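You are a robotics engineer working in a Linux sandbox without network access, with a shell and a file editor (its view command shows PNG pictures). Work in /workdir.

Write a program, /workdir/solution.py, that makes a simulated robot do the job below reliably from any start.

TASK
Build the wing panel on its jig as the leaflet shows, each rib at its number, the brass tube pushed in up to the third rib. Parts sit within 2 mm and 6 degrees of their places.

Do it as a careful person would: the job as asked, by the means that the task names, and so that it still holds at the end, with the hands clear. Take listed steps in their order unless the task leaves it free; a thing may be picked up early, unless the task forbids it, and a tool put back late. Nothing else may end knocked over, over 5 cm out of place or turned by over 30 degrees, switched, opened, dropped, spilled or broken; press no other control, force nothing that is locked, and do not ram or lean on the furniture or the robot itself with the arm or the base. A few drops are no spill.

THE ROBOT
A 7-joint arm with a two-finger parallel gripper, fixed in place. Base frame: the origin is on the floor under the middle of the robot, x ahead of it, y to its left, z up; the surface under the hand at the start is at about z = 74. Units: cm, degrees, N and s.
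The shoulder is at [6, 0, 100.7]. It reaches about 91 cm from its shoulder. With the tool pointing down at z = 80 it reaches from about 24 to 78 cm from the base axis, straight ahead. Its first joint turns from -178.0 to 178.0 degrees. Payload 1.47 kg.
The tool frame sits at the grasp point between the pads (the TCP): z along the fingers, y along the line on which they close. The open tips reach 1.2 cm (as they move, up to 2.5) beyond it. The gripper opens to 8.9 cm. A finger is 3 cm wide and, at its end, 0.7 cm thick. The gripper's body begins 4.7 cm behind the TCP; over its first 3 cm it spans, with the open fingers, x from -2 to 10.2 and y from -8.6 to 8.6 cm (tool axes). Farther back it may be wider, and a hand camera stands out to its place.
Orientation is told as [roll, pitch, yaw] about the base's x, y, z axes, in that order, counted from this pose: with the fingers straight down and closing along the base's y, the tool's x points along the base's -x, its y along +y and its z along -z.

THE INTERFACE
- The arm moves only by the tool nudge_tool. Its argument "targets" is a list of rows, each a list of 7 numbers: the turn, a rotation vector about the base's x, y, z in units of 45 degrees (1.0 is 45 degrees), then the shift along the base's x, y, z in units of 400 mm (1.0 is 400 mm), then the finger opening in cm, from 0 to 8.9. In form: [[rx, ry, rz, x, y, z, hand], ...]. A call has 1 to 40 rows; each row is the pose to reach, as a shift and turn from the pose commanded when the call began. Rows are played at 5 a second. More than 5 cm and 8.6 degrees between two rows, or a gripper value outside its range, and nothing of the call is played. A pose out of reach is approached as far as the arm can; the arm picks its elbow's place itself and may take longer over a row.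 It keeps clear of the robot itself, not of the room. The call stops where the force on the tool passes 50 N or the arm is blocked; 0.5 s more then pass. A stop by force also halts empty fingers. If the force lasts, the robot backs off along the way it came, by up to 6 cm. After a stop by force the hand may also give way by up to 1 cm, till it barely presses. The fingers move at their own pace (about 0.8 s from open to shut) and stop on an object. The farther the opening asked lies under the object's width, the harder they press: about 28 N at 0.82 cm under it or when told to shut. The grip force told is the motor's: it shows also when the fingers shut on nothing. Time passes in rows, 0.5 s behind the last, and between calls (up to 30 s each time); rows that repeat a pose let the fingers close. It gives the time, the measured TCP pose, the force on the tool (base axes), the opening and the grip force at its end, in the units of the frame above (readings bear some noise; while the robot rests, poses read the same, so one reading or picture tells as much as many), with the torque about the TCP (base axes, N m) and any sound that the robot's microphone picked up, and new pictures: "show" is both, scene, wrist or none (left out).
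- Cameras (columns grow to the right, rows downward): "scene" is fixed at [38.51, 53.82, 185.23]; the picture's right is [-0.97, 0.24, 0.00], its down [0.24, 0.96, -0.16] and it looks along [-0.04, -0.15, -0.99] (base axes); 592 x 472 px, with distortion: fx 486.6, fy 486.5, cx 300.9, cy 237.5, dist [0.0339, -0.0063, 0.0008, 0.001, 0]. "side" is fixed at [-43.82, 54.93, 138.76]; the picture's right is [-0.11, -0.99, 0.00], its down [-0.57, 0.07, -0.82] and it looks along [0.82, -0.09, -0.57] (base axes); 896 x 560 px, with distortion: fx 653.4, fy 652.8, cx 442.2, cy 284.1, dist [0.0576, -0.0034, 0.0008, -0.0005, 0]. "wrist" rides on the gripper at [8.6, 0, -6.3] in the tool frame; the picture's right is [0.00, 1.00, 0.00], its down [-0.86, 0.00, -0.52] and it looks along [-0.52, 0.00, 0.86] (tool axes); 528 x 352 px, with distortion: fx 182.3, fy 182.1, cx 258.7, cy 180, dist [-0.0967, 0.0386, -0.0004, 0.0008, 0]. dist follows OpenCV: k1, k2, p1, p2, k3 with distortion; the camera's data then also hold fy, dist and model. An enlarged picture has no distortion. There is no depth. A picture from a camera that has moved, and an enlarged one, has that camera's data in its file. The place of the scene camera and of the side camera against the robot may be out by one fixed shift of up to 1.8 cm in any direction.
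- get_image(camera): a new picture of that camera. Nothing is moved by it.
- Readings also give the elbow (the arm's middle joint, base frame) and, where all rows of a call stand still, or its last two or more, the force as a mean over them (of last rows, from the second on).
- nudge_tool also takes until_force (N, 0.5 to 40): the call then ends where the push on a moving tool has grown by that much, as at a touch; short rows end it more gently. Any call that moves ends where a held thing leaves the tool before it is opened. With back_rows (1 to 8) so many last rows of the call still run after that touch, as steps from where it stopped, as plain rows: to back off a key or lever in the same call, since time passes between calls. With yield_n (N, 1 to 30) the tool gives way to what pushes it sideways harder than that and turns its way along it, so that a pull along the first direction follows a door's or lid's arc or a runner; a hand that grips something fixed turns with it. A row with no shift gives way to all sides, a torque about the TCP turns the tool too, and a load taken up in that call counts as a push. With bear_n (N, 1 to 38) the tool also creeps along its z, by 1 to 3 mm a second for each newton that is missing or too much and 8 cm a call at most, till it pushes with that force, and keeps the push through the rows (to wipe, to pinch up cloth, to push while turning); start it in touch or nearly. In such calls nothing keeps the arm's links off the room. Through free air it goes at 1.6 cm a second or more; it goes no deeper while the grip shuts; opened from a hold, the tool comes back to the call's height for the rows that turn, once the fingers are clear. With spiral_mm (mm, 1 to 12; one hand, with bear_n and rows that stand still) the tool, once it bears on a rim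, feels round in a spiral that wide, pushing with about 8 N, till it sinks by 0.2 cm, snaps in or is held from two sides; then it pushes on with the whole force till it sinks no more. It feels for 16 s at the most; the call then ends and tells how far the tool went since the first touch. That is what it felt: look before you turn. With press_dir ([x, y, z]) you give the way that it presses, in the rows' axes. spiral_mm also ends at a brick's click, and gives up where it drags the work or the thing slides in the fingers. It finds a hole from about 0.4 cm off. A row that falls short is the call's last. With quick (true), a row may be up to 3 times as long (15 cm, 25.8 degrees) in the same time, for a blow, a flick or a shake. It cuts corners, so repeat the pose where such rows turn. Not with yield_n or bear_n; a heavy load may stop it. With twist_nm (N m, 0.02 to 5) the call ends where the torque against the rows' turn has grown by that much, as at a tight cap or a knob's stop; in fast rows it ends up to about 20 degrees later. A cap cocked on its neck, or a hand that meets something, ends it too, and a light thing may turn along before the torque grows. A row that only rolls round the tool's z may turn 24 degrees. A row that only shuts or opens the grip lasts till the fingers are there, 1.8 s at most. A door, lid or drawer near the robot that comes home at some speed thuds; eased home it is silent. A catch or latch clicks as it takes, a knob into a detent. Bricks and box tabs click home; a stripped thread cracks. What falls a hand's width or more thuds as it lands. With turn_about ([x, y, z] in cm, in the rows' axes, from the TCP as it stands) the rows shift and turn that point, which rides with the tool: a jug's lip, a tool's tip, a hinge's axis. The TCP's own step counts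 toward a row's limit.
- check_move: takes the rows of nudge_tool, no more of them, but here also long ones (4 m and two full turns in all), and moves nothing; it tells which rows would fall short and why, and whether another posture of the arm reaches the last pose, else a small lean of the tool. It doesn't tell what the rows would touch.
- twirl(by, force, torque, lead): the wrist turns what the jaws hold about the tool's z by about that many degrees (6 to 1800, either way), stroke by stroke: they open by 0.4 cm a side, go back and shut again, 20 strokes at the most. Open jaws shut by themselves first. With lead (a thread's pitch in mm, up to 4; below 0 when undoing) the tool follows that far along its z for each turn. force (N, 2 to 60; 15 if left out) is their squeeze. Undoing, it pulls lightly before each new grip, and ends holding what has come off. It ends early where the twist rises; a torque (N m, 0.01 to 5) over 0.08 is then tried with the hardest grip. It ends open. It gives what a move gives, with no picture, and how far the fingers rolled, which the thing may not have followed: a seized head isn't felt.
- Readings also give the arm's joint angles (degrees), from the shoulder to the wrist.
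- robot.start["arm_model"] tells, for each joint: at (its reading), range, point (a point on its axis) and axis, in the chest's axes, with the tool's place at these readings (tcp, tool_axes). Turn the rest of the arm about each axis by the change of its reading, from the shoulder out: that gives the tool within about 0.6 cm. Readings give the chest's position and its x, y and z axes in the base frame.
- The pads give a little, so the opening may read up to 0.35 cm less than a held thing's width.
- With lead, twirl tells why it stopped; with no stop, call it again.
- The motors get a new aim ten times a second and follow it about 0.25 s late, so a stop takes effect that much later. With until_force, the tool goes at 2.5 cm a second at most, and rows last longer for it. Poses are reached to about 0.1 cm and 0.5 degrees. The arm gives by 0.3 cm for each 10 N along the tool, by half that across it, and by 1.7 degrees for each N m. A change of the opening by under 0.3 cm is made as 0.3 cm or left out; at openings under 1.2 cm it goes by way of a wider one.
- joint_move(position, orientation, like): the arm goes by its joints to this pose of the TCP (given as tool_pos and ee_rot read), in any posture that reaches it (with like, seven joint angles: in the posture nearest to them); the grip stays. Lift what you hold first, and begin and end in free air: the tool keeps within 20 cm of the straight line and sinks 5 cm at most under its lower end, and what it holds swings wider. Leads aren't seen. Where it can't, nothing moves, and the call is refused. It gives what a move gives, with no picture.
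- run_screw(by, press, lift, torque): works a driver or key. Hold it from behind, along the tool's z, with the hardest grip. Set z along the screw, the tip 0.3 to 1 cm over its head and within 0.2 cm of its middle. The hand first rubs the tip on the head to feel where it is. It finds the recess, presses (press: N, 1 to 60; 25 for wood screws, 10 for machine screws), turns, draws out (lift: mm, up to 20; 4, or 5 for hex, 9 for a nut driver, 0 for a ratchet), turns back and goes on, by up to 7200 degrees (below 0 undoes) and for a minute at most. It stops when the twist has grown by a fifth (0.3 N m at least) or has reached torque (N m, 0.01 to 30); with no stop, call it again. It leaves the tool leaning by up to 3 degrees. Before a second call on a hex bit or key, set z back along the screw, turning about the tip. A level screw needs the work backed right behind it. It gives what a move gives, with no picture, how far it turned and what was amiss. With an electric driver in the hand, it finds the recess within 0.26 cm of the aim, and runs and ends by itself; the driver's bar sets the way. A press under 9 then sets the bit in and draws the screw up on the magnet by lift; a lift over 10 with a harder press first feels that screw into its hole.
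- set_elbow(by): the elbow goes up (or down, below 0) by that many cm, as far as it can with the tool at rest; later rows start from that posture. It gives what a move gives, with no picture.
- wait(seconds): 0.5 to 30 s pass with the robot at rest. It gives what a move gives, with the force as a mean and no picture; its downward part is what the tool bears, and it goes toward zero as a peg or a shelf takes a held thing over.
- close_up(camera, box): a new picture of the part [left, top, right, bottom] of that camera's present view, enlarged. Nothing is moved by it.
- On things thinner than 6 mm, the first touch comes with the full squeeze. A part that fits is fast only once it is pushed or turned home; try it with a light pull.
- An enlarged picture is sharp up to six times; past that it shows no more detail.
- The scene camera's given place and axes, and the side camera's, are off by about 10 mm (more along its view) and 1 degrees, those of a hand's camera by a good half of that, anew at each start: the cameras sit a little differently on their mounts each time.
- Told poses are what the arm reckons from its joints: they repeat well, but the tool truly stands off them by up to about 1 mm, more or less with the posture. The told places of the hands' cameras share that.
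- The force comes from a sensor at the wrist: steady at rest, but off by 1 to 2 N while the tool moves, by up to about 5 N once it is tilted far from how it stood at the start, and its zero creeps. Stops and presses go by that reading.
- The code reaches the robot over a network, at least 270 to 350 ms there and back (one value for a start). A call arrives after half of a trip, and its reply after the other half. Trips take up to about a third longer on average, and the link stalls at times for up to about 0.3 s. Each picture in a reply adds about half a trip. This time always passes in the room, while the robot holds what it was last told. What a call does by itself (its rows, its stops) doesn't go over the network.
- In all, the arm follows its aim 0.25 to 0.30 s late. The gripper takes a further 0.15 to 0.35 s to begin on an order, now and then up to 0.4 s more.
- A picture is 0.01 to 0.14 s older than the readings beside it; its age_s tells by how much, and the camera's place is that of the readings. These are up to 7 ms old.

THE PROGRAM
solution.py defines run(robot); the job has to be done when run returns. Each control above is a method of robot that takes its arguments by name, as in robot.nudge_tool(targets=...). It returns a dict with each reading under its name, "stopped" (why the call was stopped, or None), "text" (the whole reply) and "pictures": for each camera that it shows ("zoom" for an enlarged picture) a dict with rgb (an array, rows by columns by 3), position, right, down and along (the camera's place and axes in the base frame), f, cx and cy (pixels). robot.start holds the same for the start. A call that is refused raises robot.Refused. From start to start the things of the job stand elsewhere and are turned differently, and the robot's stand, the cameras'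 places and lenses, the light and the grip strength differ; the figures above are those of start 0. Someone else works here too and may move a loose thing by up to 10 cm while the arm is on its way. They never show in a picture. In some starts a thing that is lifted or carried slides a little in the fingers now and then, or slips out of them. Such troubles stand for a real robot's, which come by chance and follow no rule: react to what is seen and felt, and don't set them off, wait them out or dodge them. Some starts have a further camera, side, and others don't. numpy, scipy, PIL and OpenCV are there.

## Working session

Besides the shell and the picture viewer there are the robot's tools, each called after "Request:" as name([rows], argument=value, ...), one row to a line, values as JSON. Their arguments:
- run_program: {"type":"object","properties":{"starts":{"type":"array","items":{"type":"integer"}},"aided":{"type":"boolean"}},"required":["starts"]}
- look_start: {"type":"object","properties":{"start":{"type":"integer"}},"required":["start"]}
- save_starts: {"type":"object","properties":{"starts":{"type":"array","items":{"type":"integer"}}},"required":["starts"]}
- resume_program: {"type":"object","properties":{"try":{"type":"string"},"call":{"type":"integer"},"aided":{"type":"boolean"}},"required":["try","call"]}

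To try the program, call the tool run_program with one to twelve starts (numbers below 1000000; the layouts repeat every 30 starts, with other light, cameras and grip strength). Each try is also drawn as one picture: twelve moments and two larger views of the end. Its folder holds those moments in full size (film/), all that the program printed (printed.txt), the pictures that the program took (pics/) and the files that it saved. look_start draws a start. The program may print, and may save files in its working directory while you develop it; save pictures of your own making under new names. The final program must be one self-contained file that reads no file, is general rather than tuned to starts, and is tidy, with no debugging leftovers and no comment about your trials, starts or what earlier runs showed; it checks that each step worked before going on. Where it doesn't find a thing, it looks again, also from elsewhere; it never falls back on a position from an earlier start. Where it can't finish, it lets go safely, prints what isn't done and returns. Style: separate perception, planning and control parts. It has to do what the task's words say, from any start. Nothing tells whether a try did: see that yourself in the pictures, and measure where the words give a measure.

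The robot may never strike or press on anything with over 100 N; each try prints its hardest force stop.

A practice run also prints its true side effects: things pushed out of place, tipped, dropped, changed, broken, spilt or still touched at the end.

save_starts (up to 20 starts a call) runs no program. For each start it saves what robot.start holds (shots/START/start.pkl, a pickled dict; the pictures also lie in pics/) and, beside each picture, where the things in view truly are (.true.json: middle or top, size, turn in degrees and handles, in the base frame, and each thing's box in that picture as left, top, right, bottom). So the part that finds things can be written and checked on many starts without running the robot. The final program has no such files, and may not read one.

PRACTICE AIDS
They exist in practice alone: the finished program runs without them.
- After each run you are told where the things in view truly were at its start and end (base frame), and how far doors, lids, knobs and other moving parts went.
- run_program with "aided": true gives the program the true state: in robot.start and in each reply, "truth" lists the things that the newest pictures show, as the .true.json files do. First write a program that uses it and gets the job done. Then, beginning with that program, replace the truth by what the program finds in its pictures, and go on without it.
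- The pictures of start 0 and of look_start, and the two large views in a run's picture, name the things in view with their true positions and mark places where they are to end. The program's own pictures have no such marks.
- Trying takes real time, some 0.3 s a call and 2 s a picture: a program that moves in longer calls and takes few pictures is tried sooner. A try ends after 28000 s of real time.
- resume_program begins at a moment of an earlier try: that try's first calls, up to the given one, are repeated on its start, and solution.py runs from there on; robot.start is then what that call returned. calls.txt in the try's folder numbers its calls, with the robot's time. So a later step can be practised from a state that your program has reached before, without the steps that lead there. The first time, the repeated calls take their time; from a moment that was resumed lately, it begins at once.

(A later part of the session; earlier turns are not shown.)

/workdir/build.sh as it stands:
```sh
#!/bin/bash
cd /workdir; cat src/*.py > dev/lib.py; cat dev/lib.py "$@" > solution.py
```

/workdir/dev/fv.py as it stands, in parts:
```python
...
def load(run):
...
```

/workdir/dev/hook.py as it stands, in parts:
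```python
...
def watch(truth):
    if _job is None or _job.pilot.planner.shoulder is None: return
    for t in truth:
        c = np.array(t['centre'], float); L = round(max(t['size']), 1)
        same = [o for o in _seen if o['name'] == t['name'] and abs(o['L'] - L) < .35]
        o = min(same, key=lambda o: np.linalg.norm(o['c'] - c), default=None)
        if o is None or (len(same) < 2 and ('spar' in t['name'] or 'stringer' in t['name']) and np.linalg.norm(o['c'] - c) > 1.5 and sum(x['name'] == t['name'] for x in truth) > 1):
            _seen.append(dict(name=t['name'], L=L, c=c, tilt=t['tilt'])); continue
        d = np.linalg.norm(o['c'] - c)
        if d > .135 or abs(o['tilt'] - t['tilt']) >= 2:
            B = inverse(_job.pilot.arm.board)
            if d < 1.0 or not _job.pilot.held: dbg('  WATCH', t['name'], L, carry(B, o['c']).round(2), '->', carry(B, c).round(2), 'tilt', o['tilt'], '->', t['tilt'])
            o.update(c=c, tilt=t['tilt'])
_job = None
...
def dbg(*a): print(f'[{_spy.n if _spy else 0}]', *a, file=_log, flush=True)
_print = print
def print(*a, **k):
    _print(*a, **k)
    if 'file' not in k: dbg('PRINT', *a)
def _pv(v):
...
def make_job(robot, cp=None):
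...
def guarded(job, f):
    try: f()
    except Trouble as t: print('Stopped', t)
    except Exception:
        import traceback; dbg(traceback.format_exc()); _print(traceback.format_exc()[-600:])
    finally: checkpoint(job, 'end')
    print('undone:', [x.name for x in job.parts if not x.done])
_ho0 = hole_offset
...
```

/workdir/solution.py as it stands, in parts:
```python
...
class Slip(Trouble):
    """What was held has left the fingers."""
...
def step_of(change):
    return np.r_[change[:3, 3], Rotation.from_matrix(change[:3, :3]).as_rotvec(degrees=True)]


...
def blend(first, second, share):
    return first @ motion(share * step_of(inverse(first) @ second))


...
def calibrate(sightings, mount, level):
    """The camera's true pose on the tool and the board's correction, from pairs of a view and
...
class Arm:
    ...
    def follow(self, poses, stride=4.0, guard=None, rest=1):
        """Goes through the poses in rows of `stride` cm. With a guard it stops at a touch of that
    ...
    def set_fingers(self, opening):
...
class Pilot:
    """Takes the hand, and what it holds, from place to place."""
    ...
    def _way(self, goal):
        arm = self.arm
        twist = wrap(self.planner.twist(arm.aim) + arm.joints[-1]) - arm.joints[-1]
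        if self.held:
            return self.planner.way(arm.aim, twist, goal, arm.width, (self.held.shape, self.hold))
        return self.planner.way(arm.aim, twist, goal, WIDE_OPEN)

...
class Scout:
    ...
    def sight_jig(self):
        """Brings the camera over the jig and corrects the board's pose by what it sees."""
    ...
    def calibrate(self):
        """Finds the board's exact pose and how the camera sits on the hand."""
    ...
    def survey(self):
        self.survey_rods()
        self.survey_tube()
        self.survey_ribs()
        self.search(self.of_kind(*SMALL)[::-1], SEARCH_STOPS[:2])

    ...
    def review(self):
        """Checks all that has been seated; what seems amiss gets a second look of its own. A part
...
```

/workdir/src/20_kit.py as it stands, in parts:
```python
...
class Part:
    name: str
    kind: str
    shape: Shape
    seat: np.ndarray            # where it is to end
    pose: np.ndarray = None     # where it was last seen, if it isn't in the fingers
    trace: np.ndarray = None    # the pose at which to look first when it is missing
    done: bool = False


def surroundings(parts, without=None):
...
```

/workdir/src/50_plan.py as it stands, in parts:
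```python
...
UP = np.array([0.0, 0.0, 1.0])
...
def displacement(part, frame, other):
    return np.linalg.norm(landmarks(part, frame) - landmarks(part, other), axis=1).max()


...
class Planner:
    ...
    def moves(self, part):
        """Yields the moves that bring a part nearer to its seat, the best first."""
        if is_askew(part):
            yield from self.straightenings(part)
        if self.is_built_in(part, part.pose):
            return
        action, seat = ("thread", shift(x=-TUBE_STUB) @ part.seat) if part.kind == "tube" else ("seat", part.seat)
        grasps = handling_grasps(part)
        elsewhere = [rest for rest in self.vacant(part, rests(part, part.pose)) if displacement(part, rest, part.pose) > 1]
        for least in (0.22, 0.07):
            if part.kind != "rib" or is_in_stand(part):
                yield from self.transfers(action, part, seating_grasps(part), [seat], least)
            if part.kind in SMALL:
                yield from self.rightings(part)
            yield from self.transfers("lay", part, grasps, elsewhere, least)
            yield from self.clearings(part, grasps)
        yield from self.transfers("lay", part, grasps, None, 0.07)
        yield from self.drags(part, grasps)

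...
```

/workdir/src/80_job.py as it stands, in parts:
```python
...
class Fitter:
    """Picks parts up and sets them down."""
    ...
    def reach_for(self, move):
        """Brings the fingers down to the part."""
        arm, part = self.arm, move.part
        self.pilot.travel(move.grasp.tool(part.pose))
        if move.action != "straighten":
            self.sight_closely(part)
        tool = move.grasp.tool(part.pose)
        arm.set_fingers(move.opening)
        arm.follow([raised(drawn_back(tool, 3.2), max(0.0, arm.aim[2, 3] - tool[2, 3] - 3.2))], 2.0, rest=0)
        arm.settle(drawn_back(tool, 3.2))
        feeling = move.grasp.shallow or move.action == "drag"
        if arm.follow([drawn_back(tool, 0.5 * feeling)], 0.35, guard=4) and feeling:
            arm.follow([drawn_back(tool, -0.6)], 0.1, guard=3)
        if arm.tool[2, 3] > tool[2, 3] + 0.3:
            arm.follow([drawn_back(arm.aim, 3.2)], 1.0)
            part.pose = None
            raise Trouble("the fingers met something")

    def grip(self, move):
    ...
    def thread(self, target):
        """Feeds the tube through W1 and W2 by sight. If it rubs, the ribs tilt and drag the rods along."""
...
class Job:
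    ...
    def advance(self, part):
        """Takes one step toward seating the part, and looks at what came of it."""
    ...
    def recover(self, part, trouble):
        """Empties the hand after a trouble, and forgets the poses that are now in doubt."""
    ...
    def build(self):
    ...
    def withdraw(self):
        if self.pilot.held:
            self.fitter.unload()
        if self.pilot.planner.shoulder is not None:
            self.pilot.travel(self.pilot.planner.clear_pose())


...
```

```bash
cd /workdir && awk '/== servo mount step 1/{f=1} /== rear stringer/{f=0} f' runs/015_start0/debug.txt | grep -v "jig_offset\|inspect\|sight_closely" | cut -c1-185; tail -n 22 runs/015_start0/debug.txt | grep TRUTH | cut -c1-110
```

```text
[315] == servo mount step 1 clock 603.7 cpu 58 joints [ 12.  53.  41.  61. -21.  87.  47.]
[342] == servo mount step 2 clock 646.5 cpu 66 joints [ 64.  12. -27. 146. -24. -24.  20.]
[343] MOVE servo mount lay to [ 33.  -10.    0.6   0.    0.    0. ] from [ 17.3 -11.7   0.6   0.1  -0.   18. ] grip [ 0.  -1.   2.6] hd 108 tilt [24.  8.  0.] op 5.8
[345]   TRUTH sighted servo mount [-0.01  0.03 -0.06] tilt 0 yaw 153.0 ft [75.5, 76.6] at [ 17.3 -11.7   0.5]
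[355]   TRUTH gripped servo mount [ 0.03 -0.02  0.04] tilt 0 yaw 153.0 ft [75.5, 76.7] at [ 17.4 -11.7   0.6]
[362]   move TOUCH at [ 32.94 -10.99   2.76] togo [ 0.06 -0.01 -1.03] f [-0.3  0.   0.5] w 5.18
[369]   !! out of reach, approached as far as the arm can: row 13 (row 13: joint 6, 7 at its end (1 is at the shoulder); short by 0.2 cm and 7.0 degrees)
[369]   fit#88 locate servo mount guess [ 32.9 -10.    0.6  -0.    0.3  -0. ] -> [ 32.8 -10.    0.6  -0.1   0.4   0. ] t 1.2
[369]   TRUTH examined servo mount [ 0.1   0.07 -0.11] tilt 0 yaw 135.0 ft [75.5, 76.6] at [32.9 -9.9  0.5]
[369] == servo mount step 3 clock 705.9 cpu 69 joints [ 56.  81. -94.  85. -98. -95. 176.]
[372] MOVE servo mount seat from [ 32.8 -10.    0.6  -0.1   0.4   0. ] grip [-0.  -0.   2.5] hd -180 tilt [-0.  0.  0.] op 3.3
[374]   TRUTH sighted servo mount [ 0.05  0.04 -0.11] tilt 0 yaw 135.0 ft [75.5, 76.6] at [32.9 -9.9  0.5]
[381]   TRUTH gripped servo mount [ 0.05 -0.01 -0.01] tilt 2 yaw 135.0 ft [75.5, 76.7] at [32.9 -9.9  0.6]
[385]   TRUTH in hand servo mount [ 0.17 -0.05  0.01] tilt 1 yaw 135.0 ft [82.2, 83.4] at [0.1 5.4 7.3]
[389]   move TOUCH at [0.01 5.42 6.79] togo [-0.01 -0.01 -1.72] f [-0.2 -0.1  0.8] w 1.98
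[394]   move TOUCH at [0.03 5.36 6.8 ] togo [-0.03 -0.04 -1.73] f [-0.1  0.5  0.4] w 1.98
[399]   move TOUCH at [-0.18  5.45  6.85] togo [ 0.1  -0.05 -1.78] f [-0.1  0.2  0.7] w 1.98
[404]   move TOUCH at [0.08 5.55 7.66] togo [ 0.   -0.15 -2.59] f [0.  0.4 1. ] w 1.98
[409]   move TOUCH at [-0.09  5.35  6.07] togo [ 0.01 -0.03 -1.  ] f [-0.1  0.1  0.6] w 1.98
[417] == servo step 1 clock 800.0 cpu 71 joints [ 57.  46. -16.  64.  22.  83.  40.]
[418] MOVE servo lay to [ 33.  -10.    0.6 -69.3  69.3 -69.3] from [ 49.5  -2.9  -0.9 -74.4  60.  -61.1] grip [ 0.  -2.4 -0. ] hd 102 tilt [ 0. -0.  0.] op 4.1
[420]   TRUTH sighted servo [-0.07  0.01  0.03] tilt 90 yaw -123.0 ft [74.0, 75.2] at [49.5 -2.9 -0.9]
[428]   TRUTH gripped servo [-0.07  0.01 -0.04] tilt 90 yaw -123.0 ft [74.0, 75.2] at [49.5 -2.9 -0.9]
[435]   move TOUCH at [ 33.   -10.05   3.01] togo [-0.    0.04 -1.05] f [0.2 0.6 0.1] w 2.82
[443]   fit#97 locate servo guess [ 33.  -10.    0.7 -68.8  69.4 -69.4] -> [ 32.9 -10.    0.6 -68.7  69.1 -70.3] t 9.0
[443]   TRUTH examined servo [-0.01  0.01  0.06] tilt 90 yaw -135.0 ft [75.5, 76.7] at [ 33.  -10.    0.6]
[443] == servo step 2 clock 852.3 cpu 81 joints [ 48.  17. -32. 120.  13.  47.  52.]
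[444]   !! would fall short: row 21, 22 (row 21: joint 7 at its end (1 is at the shoulder); short by 0.0 cm and 28.0 degrees; another posture of the arm reaches the last pose)
[445] MOVE servo lay to [ 39.  -10.    0.6 -69.3  69.3 -69.3] from [ 32.9 -10.    0.6 -68.7  69.1 -70.3] grip [ 0.  -2.4 -0. ] hd 89 tilt [-0. -1.  0.] op 4.1
[447]   TRUTH sighted servo [-0.04  0.01  0.04] tilt 90 yaw -135.0 ft [75.5, 76.7] at [ 33.  -10.    0.6]
[455]   TRUTH gripped servo [-0.11  0.01 -0.  ] tilt 91 yaw -137.0 ft [75.5, 76.7] at [32.9 -9.9  0.6]
[462]   move TOUCH at [ 38.96 -10.11   3.05] togo [ 0.04  0.02 -1.01] f [0.1 0.5 0.4] w 2.82
[470]   fit#100 locate servo guess [ 39.  -10.    0.6 -69.8  69.2 -69.5] -> [ 38.9 -10.    0.6 -69.1  69.6 -70.2] t 11.2
[470]   TRUTH examined servo [-0.01  0.    0.03] tilt 90 yaw -136.0 ft [75.5, 76.7] at [ 38.9 -10.    0.6]
[470] == servo step 3 clock 910.6 cpu 93 joints [ 42.  23. -34. 112.  16.  49.  45.]
[471] MOVE servo lay to [ 33.  -10.    1.7  -0.    0.  -90. ] from [ 38.9 -10.    0.6 -69.1  69.6 -70.2] grip [ 0.  -2.1  1.4] hd 179 tilt [ 1. 62.  0.] op 4.5
[474]   TRUTH sighted servo [0.03 0.01 0.12] tilt 90 yaw -136.0 ft [75.5, 76.7] at [ 38.9 -10.    0.6]
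[482]   TRUTH gripped servo [0.04 0.01 0.12] tilt 90 yaw -136.0 ft [75.5, 76.7] at [ 38.9 -10.    0.6]
[489]   move TOUCH at [30.81 -9.94  2.96] togo [ 0.08 -0.06 -0.81] f [0.3 0.6 0.2] w 3.2
[497]   fit#103 locate servo guess [ 32.9 -10.    1.5   0.4  -0.1 -90.4] -> [ 32.9 -10.    1.4   0.2  -0.1 -90.9] t 9.8
[497]   TRUTH examined servo [-0.07  0.01 -0.02] tilt 0 yaw -136.0 ft [75.5, 78.3] at [32.9 -9.9  1.4]
[497] == servo step 4 clock 975.4 cpu 104 joints [ 32.  14. -16. 120.   5.  47.  58.]
[498]   !! would fall short: row 16, 17 (row 16: joint 7 at its end (1 is at the shoulder); short by 0.9 cm and 65.0 degrees; another posture of the arm reaches the last pose)
[499] MOVE servo seat from [ 32.9 -10.    1.4   0.2  -0.1 -90.9] grip [0.  0.  2.8] hd -91 tilt [ 0. -0.  0.] op 2.5
[501]   TRUTH sighted servo [-0.07  0.06 -0.02] tilt 0 yaw -136.0 ft [75.5, 78.3] at [32.9 -9.9  1.4]
[509]   TRUTH gripped servo [ 0.   -0.06 -0.02] tilt 2 yaw -136.0 ft [75.5, 78.3] at [ 32.8 -10.    1.4]
[513]   TRUTH in hand servo [-0.04 -0.01 -0.04] tilt 1 yaw -45.0 ft [82.2, 85.0] at [-0.1  5.4  8.1]
[517]   move TOUCH at [-0.13  5.47  8.33] togo [ 0.04 -0.09 -2.44] f [0.1 0.6 0.5] w 1.22
[522]   move TOUCH at [-0.07  5.47  8.29] togo [ 0.07 -0.09 -2.4 ] f [-0.1  0.4  0.1] w 1.22
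[527]   move TOUCH at [0.03 5.51 6.92] togo [-0.12 -0.05 -1.03] f [-0.2  0.4  0.3] w 1.22
[731]   TRUTH inspected OK lower spar [ 0.04 -0.01 -0.08] tilt 0 yaw -45.0 ft [78.1, 78.7] at [-0.1  3.3  2.9]
[731]   TRUTH inspected OK rib W1 [-0.05  0.03  0.01] tilt 0 yaw -45.0 ft [78.1, 80.5] at [-15.7   7.2   3.8]
[731]   TRUTH inspected OK rib W2 [-0.06  0.03  0.05] tilt 0 yaw -45.0 ft [78.1, 80.5] at [-11.3   6.8   3.8]
[731]   TRUTH inspected OK rib W3 [0.06 0.03 0.06] tilt 0 yaw -45.0 ft [78.1, 80.5] at [-6.7  6.5  3.8]
[731]   TRUTH inspected OK rib W4 [0.03 0.05 0.07] tilt 0 yaw -45.0 ft [78.1, 80.5] at [-2.2  6.1  3.8]
[731]   TRUTH inspected OK rib W5 [ 0.02 -0.    0.06] tilt 0 yaw -45.0 ft [78.1, 80.5] at [2.3 5.7 3.8]
[731]   TRUTH inspected OK rib W6 [0.01 0.01 0.06] tilt 0 yaw -45.0 ft [78.1, 80.5] at [6.8 5.3 3.8]
[731]   TRUTH inspected OK rib W7 [ 0.02 -0.04  0.03] tilt 0 yaw -45.0 ft [78.1, 80.5] at [11.3  4.9  3.8]
[731]   TRUTH inspected OK rib W8 [ 0.04  0.06 -0.01] tilt 0 yaw -45.0 ft [78.1, 80.5] at [15.8  4.6  3.8]
[731]   TRUTH inspected OK servo mount [-0.01  0.1   0.  ] tilt 0 yaw 135.0 ft [78.5, 79.6] at [-0.   5.5  3.5
[731]   TRUTH inspected OK servo [-0.03  0.07  0.07] tilt 0 yaw -45.0 ft [78.2, 81.0] at [-0.   5.5  4.1]
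[731]   TRUTH inspected OK rear stringer [ 0.06  0.05 -0.05] tilt 0 yaw -45.0 ft [79.1, 79.6] at [0.1 7.5 3.8]
[731]   TRUTH inspected OK front stringer [-0.1   0.03 -0.02] tilt 0 yaw -45.0 ft [79.6, 80.1] at [0.  0.2 4.3
[731]   TRUTH inspected OK upper spar [0.02 0.07 0.05] tilt 0 yaw -45.0 ft [79.9, 80.5] at [0.  3.3 4.7]
[731]   TRUTH inspected OK joiner tube [-0.04  0.01  0.13] tilt 15 yaw -45.0 ft [78.8, 79.5] at [-12.9   1.7  
```

```bash
cd /workdir && python3 - <<'E'
p='src/20_kit.py'; s=open(p).read()
s=s.replace("    done: bool = False\n","    done: bool = False\n    visited: tuple = ()         # the poses from which it has been picked up\n")
open(p,'w').write(s)
p='src/80_job.py'; s=open(p).read()
s=s.replace("        part.pose = None\n\n    def let_go","        part.pose, part.visited = None, (*part.visited, part.pose)\n\n    def let_go")
open(p,'w').write(s)
p='src/50_plan.py'; s=open(p).read()
s=s.replace("""if displacement(part, rest, part.pose) > 1]
""","""if displacement(part, rest, part.pose) > 1]
        elsewhere.sort(key=lambda rest: sum(displacement(part, rest, old) < 1 for old in part.visited[1:]))
""")
open(p,'w').write(s)
E
grep -n "visited" src/*.py | cut -c1-120
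cat > dev/drop.py <<'E'
# forced drops, for testing the recovery
_start = int(_os.getcwd().split('start')[-1])
exec(open('/workdir/dev/drops.txt').read())
_drops = dict(DROPS.get(_start, {}))
_tr0 = Pilot.travel
def _travel(s, goal):
    if s.held and s.held.name in _drops and _action[0] in ('seat', 'thread'):
        share = _drops.pop(s.held.name); a = s.arm
        poses = s._way(goal); a.follow(poses[:1], 1.5, rest=0)
        k = share * (len(poses) - 1); i = min(int(k), len(poses) - 2)
        a.follow([*poses[:i + 1], blend(poses[i], poses[i + 1], k - i)], 3.0)
        dbg('FORCED drop', s.held.name, 'at', step_of(a.tool @ s.hold).round(1))
        a.set_fingers(a.width + 1.2); a.set_fingers(0)
        raise Slip('it slipped out of the fingers')
    return _tr0(s, goal)
Pilot.travel = _travel
_action = [None]
_co1 = Fitter.carry_out
def _co2(s, m):
    _action[0] = m.action; return _co1(s, m)
Fitter.carry_out = _co2
def run(robot):
    job = make_job(robot)
    def go():
        job.scout.sight_jig(); job.scout.calibrate(); job.scout.survey(); failed = []
        while (part := next((p for p in job.parts if not p.done and p not in failed), None)) and len(failed) < 2:
            if part.name == LAST.get(_start): break
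            job.steps[part] += 1
            if job.steps[part] > 11:
                print('GAVE UP', part.name); failed.append(part)
                if part.pose is None: part.trace = None
                continue
            try: job.advance(part)
            except Trouble as t: job.recover(part, t)
            if all(p.done for p in job.parts): job.scout.review()
        job.withdraw()
    guarded(job, go)
E
cat > dev/drops.txt <<'E'
DROPS={30:{'rib W1':.5,'rib W4':.2,'servo mount':.7,'rear stringer':.5},
31:{'lower spar':.6,'rib W2':.15,'rib W6':.9,'servo':.8},
32:{'rib W3':.35,'rib W8':.6,'upper spar':.9,'joiner tube':.5},
33:{'rib W5':.8,'rib W7':.1,'servo':.3,'front stringer':.2},
34:{'lower spar':.1,'rib W1':.95,'rib W2':.6,'servo mount':.98,'joiner tube':.1},
35:{'rib W4':0.0,'rib W8':.95,'servo mount':.2,'servo':.98}}
LAST={}
E
./build.sh dev/hook.py dev/aid.py dev/drop.py; python3 -c "import ast;ast.parse(open('solution.py').read())"
```

```text
src/20_kit.py:164:    visited: tuple = ()         # the poses from which it has been picked up
src/50_plan.py:458:        elsewhere.sort(key=lambda rest: sum(displacement(part, rest, old) < 1 for old in part.visited
src/80_job.py:63:        part.pose, part.visited = None, (*part.visited, part.pose)
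```

Request:
run_program(starts=[30,31,32,33,34,35], aided=true)

```text
start 30: the program ran to its end; ended at 77 s after 32 calls; force stops 0; side effects: none; picture: runs/019_start30/film.png
truly, at the start (base frame, cm): panel rib middle [62.7, 27.8, 77.3], turned -45.0 degrees; panel rib middle [19.0, 70.9, 77.3], turned -45.0 degrees; panel rib middle [11.4, 78.0, 77.3], turned -45.0 degrees; panel rib middle [69.2, 19.6, 77.3], turned -45.0 degrees; panel rib middle [21.9, 66.4, 77.3], turned -45.0 degrees; panel rib middle [65.0, 22.8, 77.3], turned -45.0 degrees; panel rib middle [14.0, 73.3, 77.3], turned -45.0 degrees; panel rib middle [57.1, 29.6, 77.3], turned -45.0 degrees; spruce spar middle [26.0, 34.5, 77.0], turned -45.0 degrees; spruce spar middle [28.2, 36.7, 77.0], turned -45.0 degrees; carbon stringer middle [30.4, 38.9, 76.9], turned -45.0 degrees; carbon stringer middle [32.6, 41.1, 76.9], turned -45.0 degrees; servo mount middle [40.7, 24.8, 76.0], turned 153.0 degrees; aileron servo middle [69.7, 8.3, 74.6], turned -123.0 degrees; joiner tube middle [6.4, 60.1, 76.9], turned -45.0 degrees; wing board middle [36.8, 45.3, 75.5], turned -45.0 degrees
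truly, at the end (base frame, cm): panel rib middle [62.7, 27.8, 77.3], turned -45.0 degrees; panel rib middle [19.0, 70.9, 77.3], turned -45.0 degrees; panel rib middle [11.4, 78.0, 77.3], turned -45.0 degrees; panel rib middle [69.2, 19.6, 77.3], turned -45.0 degrees; panel rib middle [21.9, 66.4, 77.3], turned -45.0 degrees; panel rib middle [65.0, 22.8, 77.3], turned -45.0 degrees; panel rib middle [14.0, 73.3, 77.3], turned -45.0 degrees; panel rib middle [57.1, 29.6, 77.3], turned -45.0 degrees; spruce spar middle [26.0, 34.5, 77.0], turned -45.0 degrees; spruce spar middle [28.2, 36.7, 77.0], turned -45.0 degrees; carbon stringer middle [30.4, 38.9, 76.9], turned -45.0 degrees; carbon stringer middle [32.6, 41.1, 76.9], turned -45.0 degrees; servo mount middle [40.7, 24.8, 76.0], turned 153.0 degrees; aileron servo middle [69.7, 8.3, 74.6], turned -123.0 degrees; joiner tube middle [6.4, 60.1, 76.9], turned -45.0 degrees; club t-shirt middle [92.5, 33.9, 77.5], its own corners (two of the hem, then the upper outer ends) [[86.5, 28.5, 74.2], [90.6, 35.2, 74.1], [100.7, 28.1, 74.1], [83.1, 34.8, 74.3]], the middle of its top edge [102.8, 36.6, 74.2], 17% lying open
], **({"until_force": guard} if guard else {})):
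           ~~~~~~~~~~^^^^^^^^^^^^^^^^^^^^^^^^^^^^^^^^^^^^^^^^^^^^^^^^^^^^^^^^^^^^
  File "solution.py", line 1522, in _play
    reply = self.robot.nudge_tool(targets=self._rows(goals), **options)
  File "solution.py", line 2180, in call
    if r.get('truth'): s.truth = r['truth']; watch(r['truth'])
                                             ~~~~~^^^^^^^^^^^^
  File "solution.py", line 2161, in watch
    c = np.array(t['centre'], float); L = round(max(t['size']), 1)
                                                    ~^^^^^^^^
KeyError: 'size'

undone: ['lower spar', 'rib W1', 'rib W2', 'rib W3', 'rib W4', 'rib W5', 'rib W6', 'rib W7', 'rib W8', 'servo mount', 'servo', 'rear stringer', 'front stringer', 'upper spar', 'joiner tube']

start 31: the program ran to its end; ended at 85 s after 34 calls; force stops 0; side effects: none; picture: runs/019_start31/film.png
truly, at the start (base frame, cm): panel rib middle [66.2, 24.2, 77.3], turned -45.0 degrees; panel rib middle [22.5, 67.4, 77.3], turned -45.0 degrees; panel rib middle [14.9, 74.5, 77.3], turned -45.0 degrees; panel rib middle [72.8, 16.1, 77.3], turned -45.0 degrees; panel rib middle [25.4, 62.9, 77.3], turned -45.0 degrees; panel rib middle [68.6, 19.2, 77.3], turned -45.0 degrees; panel rib middle [17.5, 69.7, 77.3], turned -45.0 degrees; panel rib middle [60.7, 26.1, 77.3], turned -45.0 degrees; spruce spar middle [29.6, 31.0, 77.0], turned -45.0 degrees; spruce spar middle [31.7, 33.2, 77.0], turned -45.0 degrees; carbon stringer middle [33.9, 35.4, 76.9], turned -45.0 degrees; carbon stringer middle [36.1, 37.6, 76.9], turned -45.0 degrees; servo mount middle [46.8, 25.3, 76.0], turned -45.0 degrees; aileron servo middle [71.1, 5.6, 75.4], turned -140.0 degrees; joiner tube middle [9.9, 56.6, 76.9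], turned -45.0 degrees
truly, at the end (base frame, cm): panel rib middle [66.2, 24.2, 77.3], turned -45.0 degrees; panel rib middle [22.5, 67.4, 77.3], turned -45.0 degrees; panel rib middle [14.9, 74.5, 77.3], turned -45.0 degrees; panel rib middle [72.8, 16.1, 77.3], turned -45.0 degrees; panel rib middle [25.4, 62.9, 77.3], turned -45.0 degrees; panel rib middle [68.6, 19.2, 77.3], turned -45.0 degrees; panel rib middle [17.5, 69.7, 77.3], turned -45.0 degrees; panel rib middle [60.7, 26.1, 77.3], turned -45.0 degrees; spruce spar middle [29.6, 31.0, 77.0], turned -45.0 degrees; spruce spar middle [31.7, 33.2, 77.0], turned -45.0 degrees; carbon stringer middle [33.9, 35.4, 76.9], turned -45.0 degrees; carbon stringer middle [36.1, 37.6, 76.9], turned -45.0 degrees; servo mount middle [46.8, 25.3, 76.0], turned -45.0 degrees; aileron servo middle [71.1, 5.6, 75.4], turned -140.0 degrees; joiner tube middle [9.9, 56.6, 76.9], turned -45.0 degrees; club t-shirt middle [96.1, 30.4, 77.5], its own corners (two of the hem, then the upper outer ends) [[90.1, 25.0, 74.2], [94.1, 31.6, 74.1], [104.2, 24.6, 74.1], [86.6, 31.2, 74.3]], the middle of its top edge [106.3, 33.1, 74.2], 17% lying open
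], **({"until_force": guard} if guard else {})):
           ~~~~~~~~~~^^^^^^^^^^^^^^^^^^^^^^^^^^^^^^^^^^^^^^^^^^^^^^^^^^^^^^^^^^^^
  File "solution.py", line 1522, in _play
    reply = self.robot.nudge_tool(targets=self._rows(goals), **options)
  File "solution.py", line 2180, in call
    if r.get('truth'): s.truth = r['truth']; watch(r['truth'])
                                             ~~~~~^^^^^^^^^^^^
  File "solution.py", line 2161, in watch
    c = np.array(t['centre'], float); L = round(max(t['size']), 1)
                                                    ~^^^^^^^^
KeyError: 'size'

undone: ['lower spar', 'rib W1', 'rib W2', 'rib W3', 'rib W4', 'rib W5', 'rib W6', 'rib W7', 'rib W8', 'servo mount', 'servo', 'rear stringer', 'front stringer', 'upper spar', 'joiner tube']

start 32: the program ran to its end; ended at 77 s after 32 calls; force stops 0; side effects: none; picture: runs/019_start32/film.png
truly, at the start (base frame, cm): panel rib middle [66.2, 24.2, 77.3], turned -45.0 degrees; panel rib middle [22.5, 67.4, 77.3], turned -45.0 degrees; panel rib middle [14.9, 74.5, 77.3], turned -45.0 degrees; panel rib middle [72.8, 16.1, 77.3], turned -45.0 degrees; panel rib middle [25.4, 62.9, 77.3], turned -45.0 degrees; panel rib middle [68.6, 19.2, 77.3], turned -45.0 degrees; panel rib middle [17.5, 69.7, 77.3], turned -45.0 degrees; panel rib middle [60.7, 26.1, 77.3], turned -45.0 degrees; spruce spar middle [29.6, 31.0, 77.0], turned -45.0 degrees; spruce spar middle [31.7, 33.2, 77.0], turned -45.0 degrees; carbon stringer middle [33.9, 35.4, 76.9], turned -45.0 degrees; carbon stringer middle [36.1, 37.6, 76.9], turned -45.0 degrees; servo mount middle [82.0, 15.0, 74.5], turned -172.0 degrees; aileron servo middle [71.5, 6.9, 74.6], turned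 28.0 degrees; joiner tube middle [9.9, 56.6, 76.9], turned -45.0 degrees; wing board middle [40.3, 41.7, 75.5], turned -45.0 degrees
truly, at the end (base frame, cm): panel rib middle [66.2, 24.2, 77.3], turned -45.0 degrees; panel rib middle [22.5, 67.4, 77.3], turned -45.0 degrees; panel rib middle [14.9, 74.5, 77.3], turned -45.0 degrees; panel rib middle [72.8, 16.1, 77.3], turned -45.0 degrees; panel rib middle [25.4, 62.9, 77.3], turned -45.0 degrees; panel rib middle [68.6, 19.2, 77.3], turned -45.0 degrees; panel rib middle [17.5, 69.7, 77.3], turned -45.0 degrees; panel rib middle [60.7, 26.1, 77.3], turned -45.0 degrees; spruce spar middle [29.6, 31.0, 77.0], turned -45.0 degrees; spruce spar middle [31.7, 33.2, 77.0], turned -45.0 degrees; carbon stringer middle [33.9, 35.4, 76.9], turned -45.0 degrees; carbon stringer middle [36.1, 37.6, 76.9], turned -45.0 degrees; servo mount middle [82.0, 15.0, 74.5], turned -172.0 degrees; aileron servo middle [71.5, 6.9, 74.6], turned 28.0 degrees; joiner tube middle [9.9, 56.6, 76.9], turned -45.0 degrees; club t-shirt middle [96.1, 30.4, 77.5], its own corners (two of the hem, then the upper outer ends) [[90.1, 25.0, 74.2], [94.1, 31.6, 74.1], [104.2, 24.6, 74.1], [86.6, 31.2, 74.3]], the middle of its top edge [106.3, 33.1, 74.2], 17% lying open
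], **({"until_force": guard} if guard else {})):
           ~~~~~~~~~~^^^^^^^^^^^^^^^^^^^^^^^^^^^^^^^^^^^^^^^^^^^^^^^^^^^^^^^^^^^^
  File "solution.py", line 1522, in _play
    reply = self.robot.nudge_tool(targets=self._rows(goals), **options)
  File "solution.py", line 2180, in call
    if r.get('truth'): s.truth = r['truth']; watch(r['truth'])
                                             ~~~~~^^^^^^^^^^^^
  File "solution.py", line 2161, in watch
    c = np.array(t['centre'], float); L = round(max(t['size']), 1)
                                                    ~^^^^^^^^
KeyError: 'size'

undone: ['lower spar', 'rib W1', 'rib W2', 'rib W3', 'rib W4', 'rib W5', 'rib W6', 'rib W7', 'rib W8', 'servo mount', 'servo', 'rear stringer', 'front stringer', 'upper spar', 'joiner tube']

start 33: the program ran to its end; ended at 77 s after 32 calls; force stops 0; side effects: none; picture: runs/019_start33/film.png
truly, at the start (base frame, cm): panel rib middle [59.1, 24.2, 77.3], turned -45.0 degrees; panel rib middle [15.5, 67.4, 77.3], turned -45.0 degrees; panel rib middle [7.8, 74.5, 77.3], turned -45.0 degrees; panel rib middle [65.7, 16.1, 77.3], turned -45.0 degrees; panel rib middle [18.3, 62.9, 77.3], turned -45.0 degrees; panel rib middle [61.5, 19.2, 77.3], turned -45.0 degrees; panel rib middle [10.5, 69.7, 77.3], turned -45.0 degrees; panel rib middle [53.6, 26.0, 77.3], turned -45.0 degrees; spruce spar middle [22.5, 31.0, 77.0], turned -45.0 degrees; spruce spar middle [24.7, 33.2, 77.0], turned -45.0 degrees; carbon stringer middle [26.9, 35.4, 76.9], turned -45.0 degrees; carbon stringer middle [29.1, 37.6, 76.9], turned -45.0 degrees; servo mount middle [66.4, 27.9, 76.0], turned 46.0 degrees; aileron servo middle [54.2, 6.2, 76.9], turned -70.0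 degrees; joiner tube middle [2.8, 56.6, 76.9], turned -45.0 degrees; wing board middle [33.2, 41.7, 75.5], turned -45.0 degrees
truly, at the end (base frame, cm): panel rib middle [59.1, 24.2, 77.3], turned -45.0 degrees; panel rib middle [15.5, 67.4, 77.3], turned -45.0 degrees; panel rib middle [7.8, 74.5, 77.3], turned -45.0 degrees; panel rib middle [65.7, 16.1, 77.3], turned -45.0 degrees; panel rib middle [18.3, 62.9, 77.3], turned -45.0 degrees; panel rib middle [61.5, 19.2, 77.3], turned -45.0 degrees; panel rib middle [10.5, 69.7, 77.3], turned -45.0 degrees; panel rib middle [53.6, 26.0, 77.3], turned -45.0 degrees; spruce spar middle [22.5, 31.0, 77.0], turned -45.0 degrees; spruce spar middle [24.7, 33.2, 77.0], turned -45.0 degrees; carbon stringer middle [26.9, 35.4, 76.9], turned -45.0 degrees; carbon stringer middle [29.1, 37.6, 76.9], turned -45.0 degrees; servo mount middle [66.4, 27.9, 76.0], turned 46.0 degrees; aileron servo middle [54.2, 6.2, 76.9], turned -70.0 degrees; joiner tube middle [2.8, 56.6, 76.9], turned -45.0 degrees; club t-shirt middle [89.0, 30.4, 77.5], its own corners (two of the hem, then the upper outer ends) [[83.0, 25.0, 74.2], [87.1, 31.6, 74.1], [97.1, 24.6, 74.1], [79.6, 31.2, 74.3]], the middle of its top edge [99.2, 33.1, 74.2], 17% lying open
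], **({"until_force": guard} if guard else {})):
           ~~~~~~~~~~^^^^^^^^^^^^^^^^^^^^^^^^^^^^^^^^^^^^^^^^^^^^^^^^^^^^^^^^^^^^
  File "solution.py", line 1522, in _play
    reply = self.robot.nudge_tool(targets=self._rows(goals), **options)
  File "solution.py", line 2180, in call
    if r.get('truth'): s.truth = r['truth']; watch(r['truth'])
                                             ~~~~~^^^^^^^^^^^^
  File "solution.py", line 2161, in watch
    c = np.array(t['centre'], float); L = round(max(t['size']), 1)
                                                    ~^^^^^^^^
KeyError: 'size'

undone: ['lower spar', 'rib W1', 'rib W2', 'rib W3', 'rib W4', 'rib W5', 'rib W6', 'rib W7', 'rib W8', 'servo mount', 'servo', 'rear stringer', 'front stringer', 'upper spar', 'joiner tube']

start 34: the program ran to its end; ended at 76 s after 32 calls; force stops 0; side effects: none; picture: runs/019_start34/film.png
truly, at the start (base frame, cm): panel rib middle [48.5, 27.8, 77.3], turned -45.0 degrees; panel rib middle [4.8, 70.9, 77.3], turned -45.0 degrees; panel rib middle [-2.8, 78.0, 77.3], turned -45.0 degrees; panel rib middle [55.1, 19.6, 77.3], turned -45.0 degrees; panel rib middle [7.7, 66.4, 77.3], turned -45.0 degrees; panel rib middle [50.9, 22.8, 77.3], turned -45.0 degrees; panel rib middle [-0.2, 73.3, 77.3], turned -45.0 degrees; panel rib middle [43.0, 29.6, 77.3], turned -45.0 degrees; spruce spar middle [11.9, 34.5, 77.0], turned -45.0 degrees; spruce spar middle [14.1, 36.7, 77.0], turned -45.0 degrees; carbon stringer middle [16.3, 38.9, 76.9], turned -45.0 degrees; carbon stringer middle [18.4, 41.1, 76.9], turned -45.0 degrees; servo mount middle [49.4, 11.2, 76.0], turned 131.0 degrees; aileron servo middle [38.3, 16.0, 76.9], turned 150.0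 degrees; joiner tube middle [-7.8, 60.1, 76.9], turned -45.0 degrees; wing board middle [22.6, 45.3, 75.5], turned -45.0 degrees
truly, at the end (base frame, cm): panel rib middle [48.5, 27.8, 77.3], turned -45.0 degrees; panel rib middle [4.8, 70.9, 77.3], turned -45.0 degrees; panel rib middle [-2.8, 78.0, 77.3], turned -45.0 degrees; panel rib middle [55.1, 19.6, 77.3], turned -45.0 degrees; panel rib middle [7.7, 66.4, 77.3], turned -45.0 degrees; panel rib middle [50.9, 22.8, 77.3], turned -45.0 degrees; panel rib middle [-0.2, 73.3, 77.3], turned -45.0 degrees; panel rib middle [43.0, 29.6, 77.3], turned -45.0 degrees; spruce spar middle [11.9, 34.5, 77.0], turned -45.0 degrees; spruce spar middle [14.1, 36.7, 77.0], turned -45.0 degrees; carbon stringer middle [16.3, 38.9, 76.9], turned -45.0 degrees; carbon stringer middle [18.4, 41.1, 76.9], turned -45.0 degrees; servo mount middle [49.4, 11.2, 76.0], turned 131.0 degrees; aileron servo middle [38.3, 16.0, 76.9], turned 150.0 degrees; joiner tube middle [-7.8, 60.1, 76.9], turned -45.0 degrees; club t-shirt middle [78.4, 33.9, 77.5], its own corners (two of the hem, then the upper outer ends) [[72.4, 28.5, 74.2], [76.5, 35.2, 74.1], [86.5, 28.1, 74.1], [69.0, 34.8, 74.3]], the middle of its top edge [88.6, 36.6, 74.2], 17% lying open
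], **({"until_force": guard} if guard else {})):
           ~~~~~~~~~~^^^^^^^^^^^^^^^^^^^^^^^^^^^^^^^^^^^^^^^^^^^^^^^^^^^^^^^^^^^^
  File "solution.py", line 1522, in _play
    reply = self.robot.nudge_tool(targets=self._rows(goals), **options)
  File "solution.py", line 2180, in call
    if r.get('truth'): s.truth = r['truth']; watch(r['truth'])
                                             ~~~~~^^^^^^^^^^^^
  File "solution.py", line 2161, in watch
    c = np.array(t['centre'], float); L = round(max(t['size']), 1)
                                                    ~^^^^^^^^
KeyError: 'size'

undone: ['lower spar', 'rib W1', 'rib W2', 'rib W3', 'rib W4', 'rib W5', 'rib W6', 'rib W7', 'rib W8', 'servo mount', 'servo', 'rear stringer', 'front stringer', 'upper spar', 'joiner tube']

start 35: the program ran to its end; ended at 75 s after 32 calls; force stops 0; side effects: none; picture: runs/019_start35/film.png
truly, at the start (base frame, cm): panel rib middle [48.5, 27.8, 77.3], turned -45.0 degrees; panel rib middle [4.9, 70.9, 77.3], turned -45.0 degrees; panel rib middle [-2.8, 78.0, 77.3], turned -45.0 degrees; panel rib middle [55.1, 19.6, 77.3], turned -45.0 degrees; panel rib middle [7.7, 66.4, 77.3], turned -45.0 degrees; panel rib middle [50.9, 22.8, 77.3], turned -45.0 degrees; panel rib middle [-0.1, 73.3, 77.3], turned -45.0 degrees; panel rib middle [43.0, 29.6, 77.3], turned -45.0 degrees; spruce spar middle [11.9, 34.5, 77.0], turned -45.0 degrees; spruce spar middle [14.1, 36.7, 77.0], turned -45.0 degrees; carbon stringer middle [16.3, 38.9, 76.9], turned -45.0 degrees; carbon stringer middle [18.5, 41.1, 76.9], turned -45.0 degrees; servo mount middle [42.9, 15.3, 76.0], turned -5.0 degrees; aileron servo middle [51.3, 10.4, 76.9], turned -9.0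 degrees; joiner tube middle [-7.8, 60.1, 76.9], turned -45.0 degrees; wing jig middle [27.2, 49.9, 77.1], turned -45.0 degrees
truly, at the end (base frame, cm): panel rib middle [48.5, 27.8, 77.3], turned -45.0 degrees; panel rib middle [4.9, 70.9, 77.3], turned -45.0 degrees; panel rib middle [-2.8, 78.0, 77.3], turned -45.0 degrees; panel rib middle [55.1, 19.6, 77.3], turned -45.0 degrees; panel rib middle [7.7, 66.4, 77.3], turned -45.0 degrees; panel rib middle [50.9, 22.8, 77.3], turned -45.0 degrees; panel rib middle [-0.1, 73.3, 77.3], turned -45.0 degrees; panel rib middle [43.0, 29.6, 77.3], turned -45.0 degrees; spruce spar middle [11.9, 34.5, 77.0], turned -45.0 degrees; spruce spar middle [14.1, 36.7, 77.0], turned -45.0 degrees; carbon stringer middle [16.3, 38.9, 76.9], turned -45.0 degrees; carbon stringer middle [18.5, 41.1, 76.9], turned -45.0 degrees; servo mount middle [42.9, 15.3, 76.0], turned -5.0 degrees; aileron servo middle [51.3, 10.4, 76.9], turned -9.0 degrees; joiner tube middle [-7.8, 60.1, 76.9], turned -45.0 degrees; club t-shirt middle [78.4, 33.9, 77.5], its own corners (two of the hem, then the upper outer ends) [[72.4, 28.5, 74.2], [76.5, 35.1, 74.1], [86.5, 28.1, 74.1], [69.0, 34.7, 74.3]], the middle of its top edge [88.6, 36.6, 74.2], 17% lying open
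], **({"until_force": guard} if guard else {})):
           ~~~~~~~~~~^^^^^^^^^^^^^^^^^^^^^^^^^^^^^^^^^^^^^^^^^^^^^^^^^^^^^^^^^^^^
  File "solution.py", line 1522, in _play
    reply = self.robot.nudge_tool(targets=self._rows(goals), **options)
  File "solution.py", line 2180, in call
    if r.get('truth'): s.truth = r['truth']; watch(r['truth'])
                                             ~~~~~^^^^^^^^^^^^
  File "solution.py", line 2161, in watch
    c = np.array(t['centre'], float); L = round(max(t['size']), 1)
                                                    ~^^^^^^^^
KeyError: 'size'

undone: ['lower spar', 'rib W1', 'rib W2', 'rib W3', 'rib W4', 'rib W5', 'rib W6', 'rib W7', 'rib W8', 'servo mount', 'servo', 'rear stringer', 'front stringer', 'upper spar', 'joiner tube']
```

```bash
cd /workdir && python3 - <<'E'
h=open('dev/hook.py').read()
h=h.replace("    for t in truth:\n        c = np.array","    for t in truth:\n        if not all(k in t for k in ('size', 'tilt', 'centre')) or t['name'] in ('wing board',): continue\n        c = np.array")
h=h.replace("            if d < 1.0 or not _job.pilot.held: dbg(","            if not _job.pilot.held or (d < 1.0 and _job.pilot.held.kind != 'tube') or (t['name'] != 'joiner tube' and _job.pilot.held.kind == 'tube'): dbg(")
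h=h.replace("dbg(traceback.format_exc()); _print(traceback.format_exc()[-600:])","dbg(traceback.format_exc()); _print('CRASH', traceback.format_exc()[-100:])")
h=h.replace("    print('undone:', [x.name for x in job.parts if not x.done])","    print('undone:', [x.name for x in job.parts if not x.done][:4])")
# keep the run's own output short: the log has it all
h=h.replace("    _print(*a, **k)\n    if 'file' not in k: dbg('PRINT', *a)","    if 'file' in k or str(a[0]).startswith(('undone', 'GAVE', 'Stopped')): _print(*a, **k)\n    if 'file' not in k: dbg('PRINT', *a)")
open('dev/hook.py','w').write(h)
E
./build.sh dev/hook.py dev/aid.py dev/drop.py; python3 - <<'E'
import pickle,glob,json
for f in glob.glob('/workdir/shots/0/*.true.json')[:1]+glob.glob('/workdir/shots/0/pics/*.true.json')[:1]:
    T=json.load(open(f)); T=T if isinstance(T,list) else T.get('things',T); print([(t['name'],'size' in t,'tilt' in t) for t in T][-5:])
E
```

```text
[('carbon stringer', True, True), ('servo mount', True, True), ('aileron servo', True, True), ('joiner tube', True, True), ('wing board', True, True)]
```

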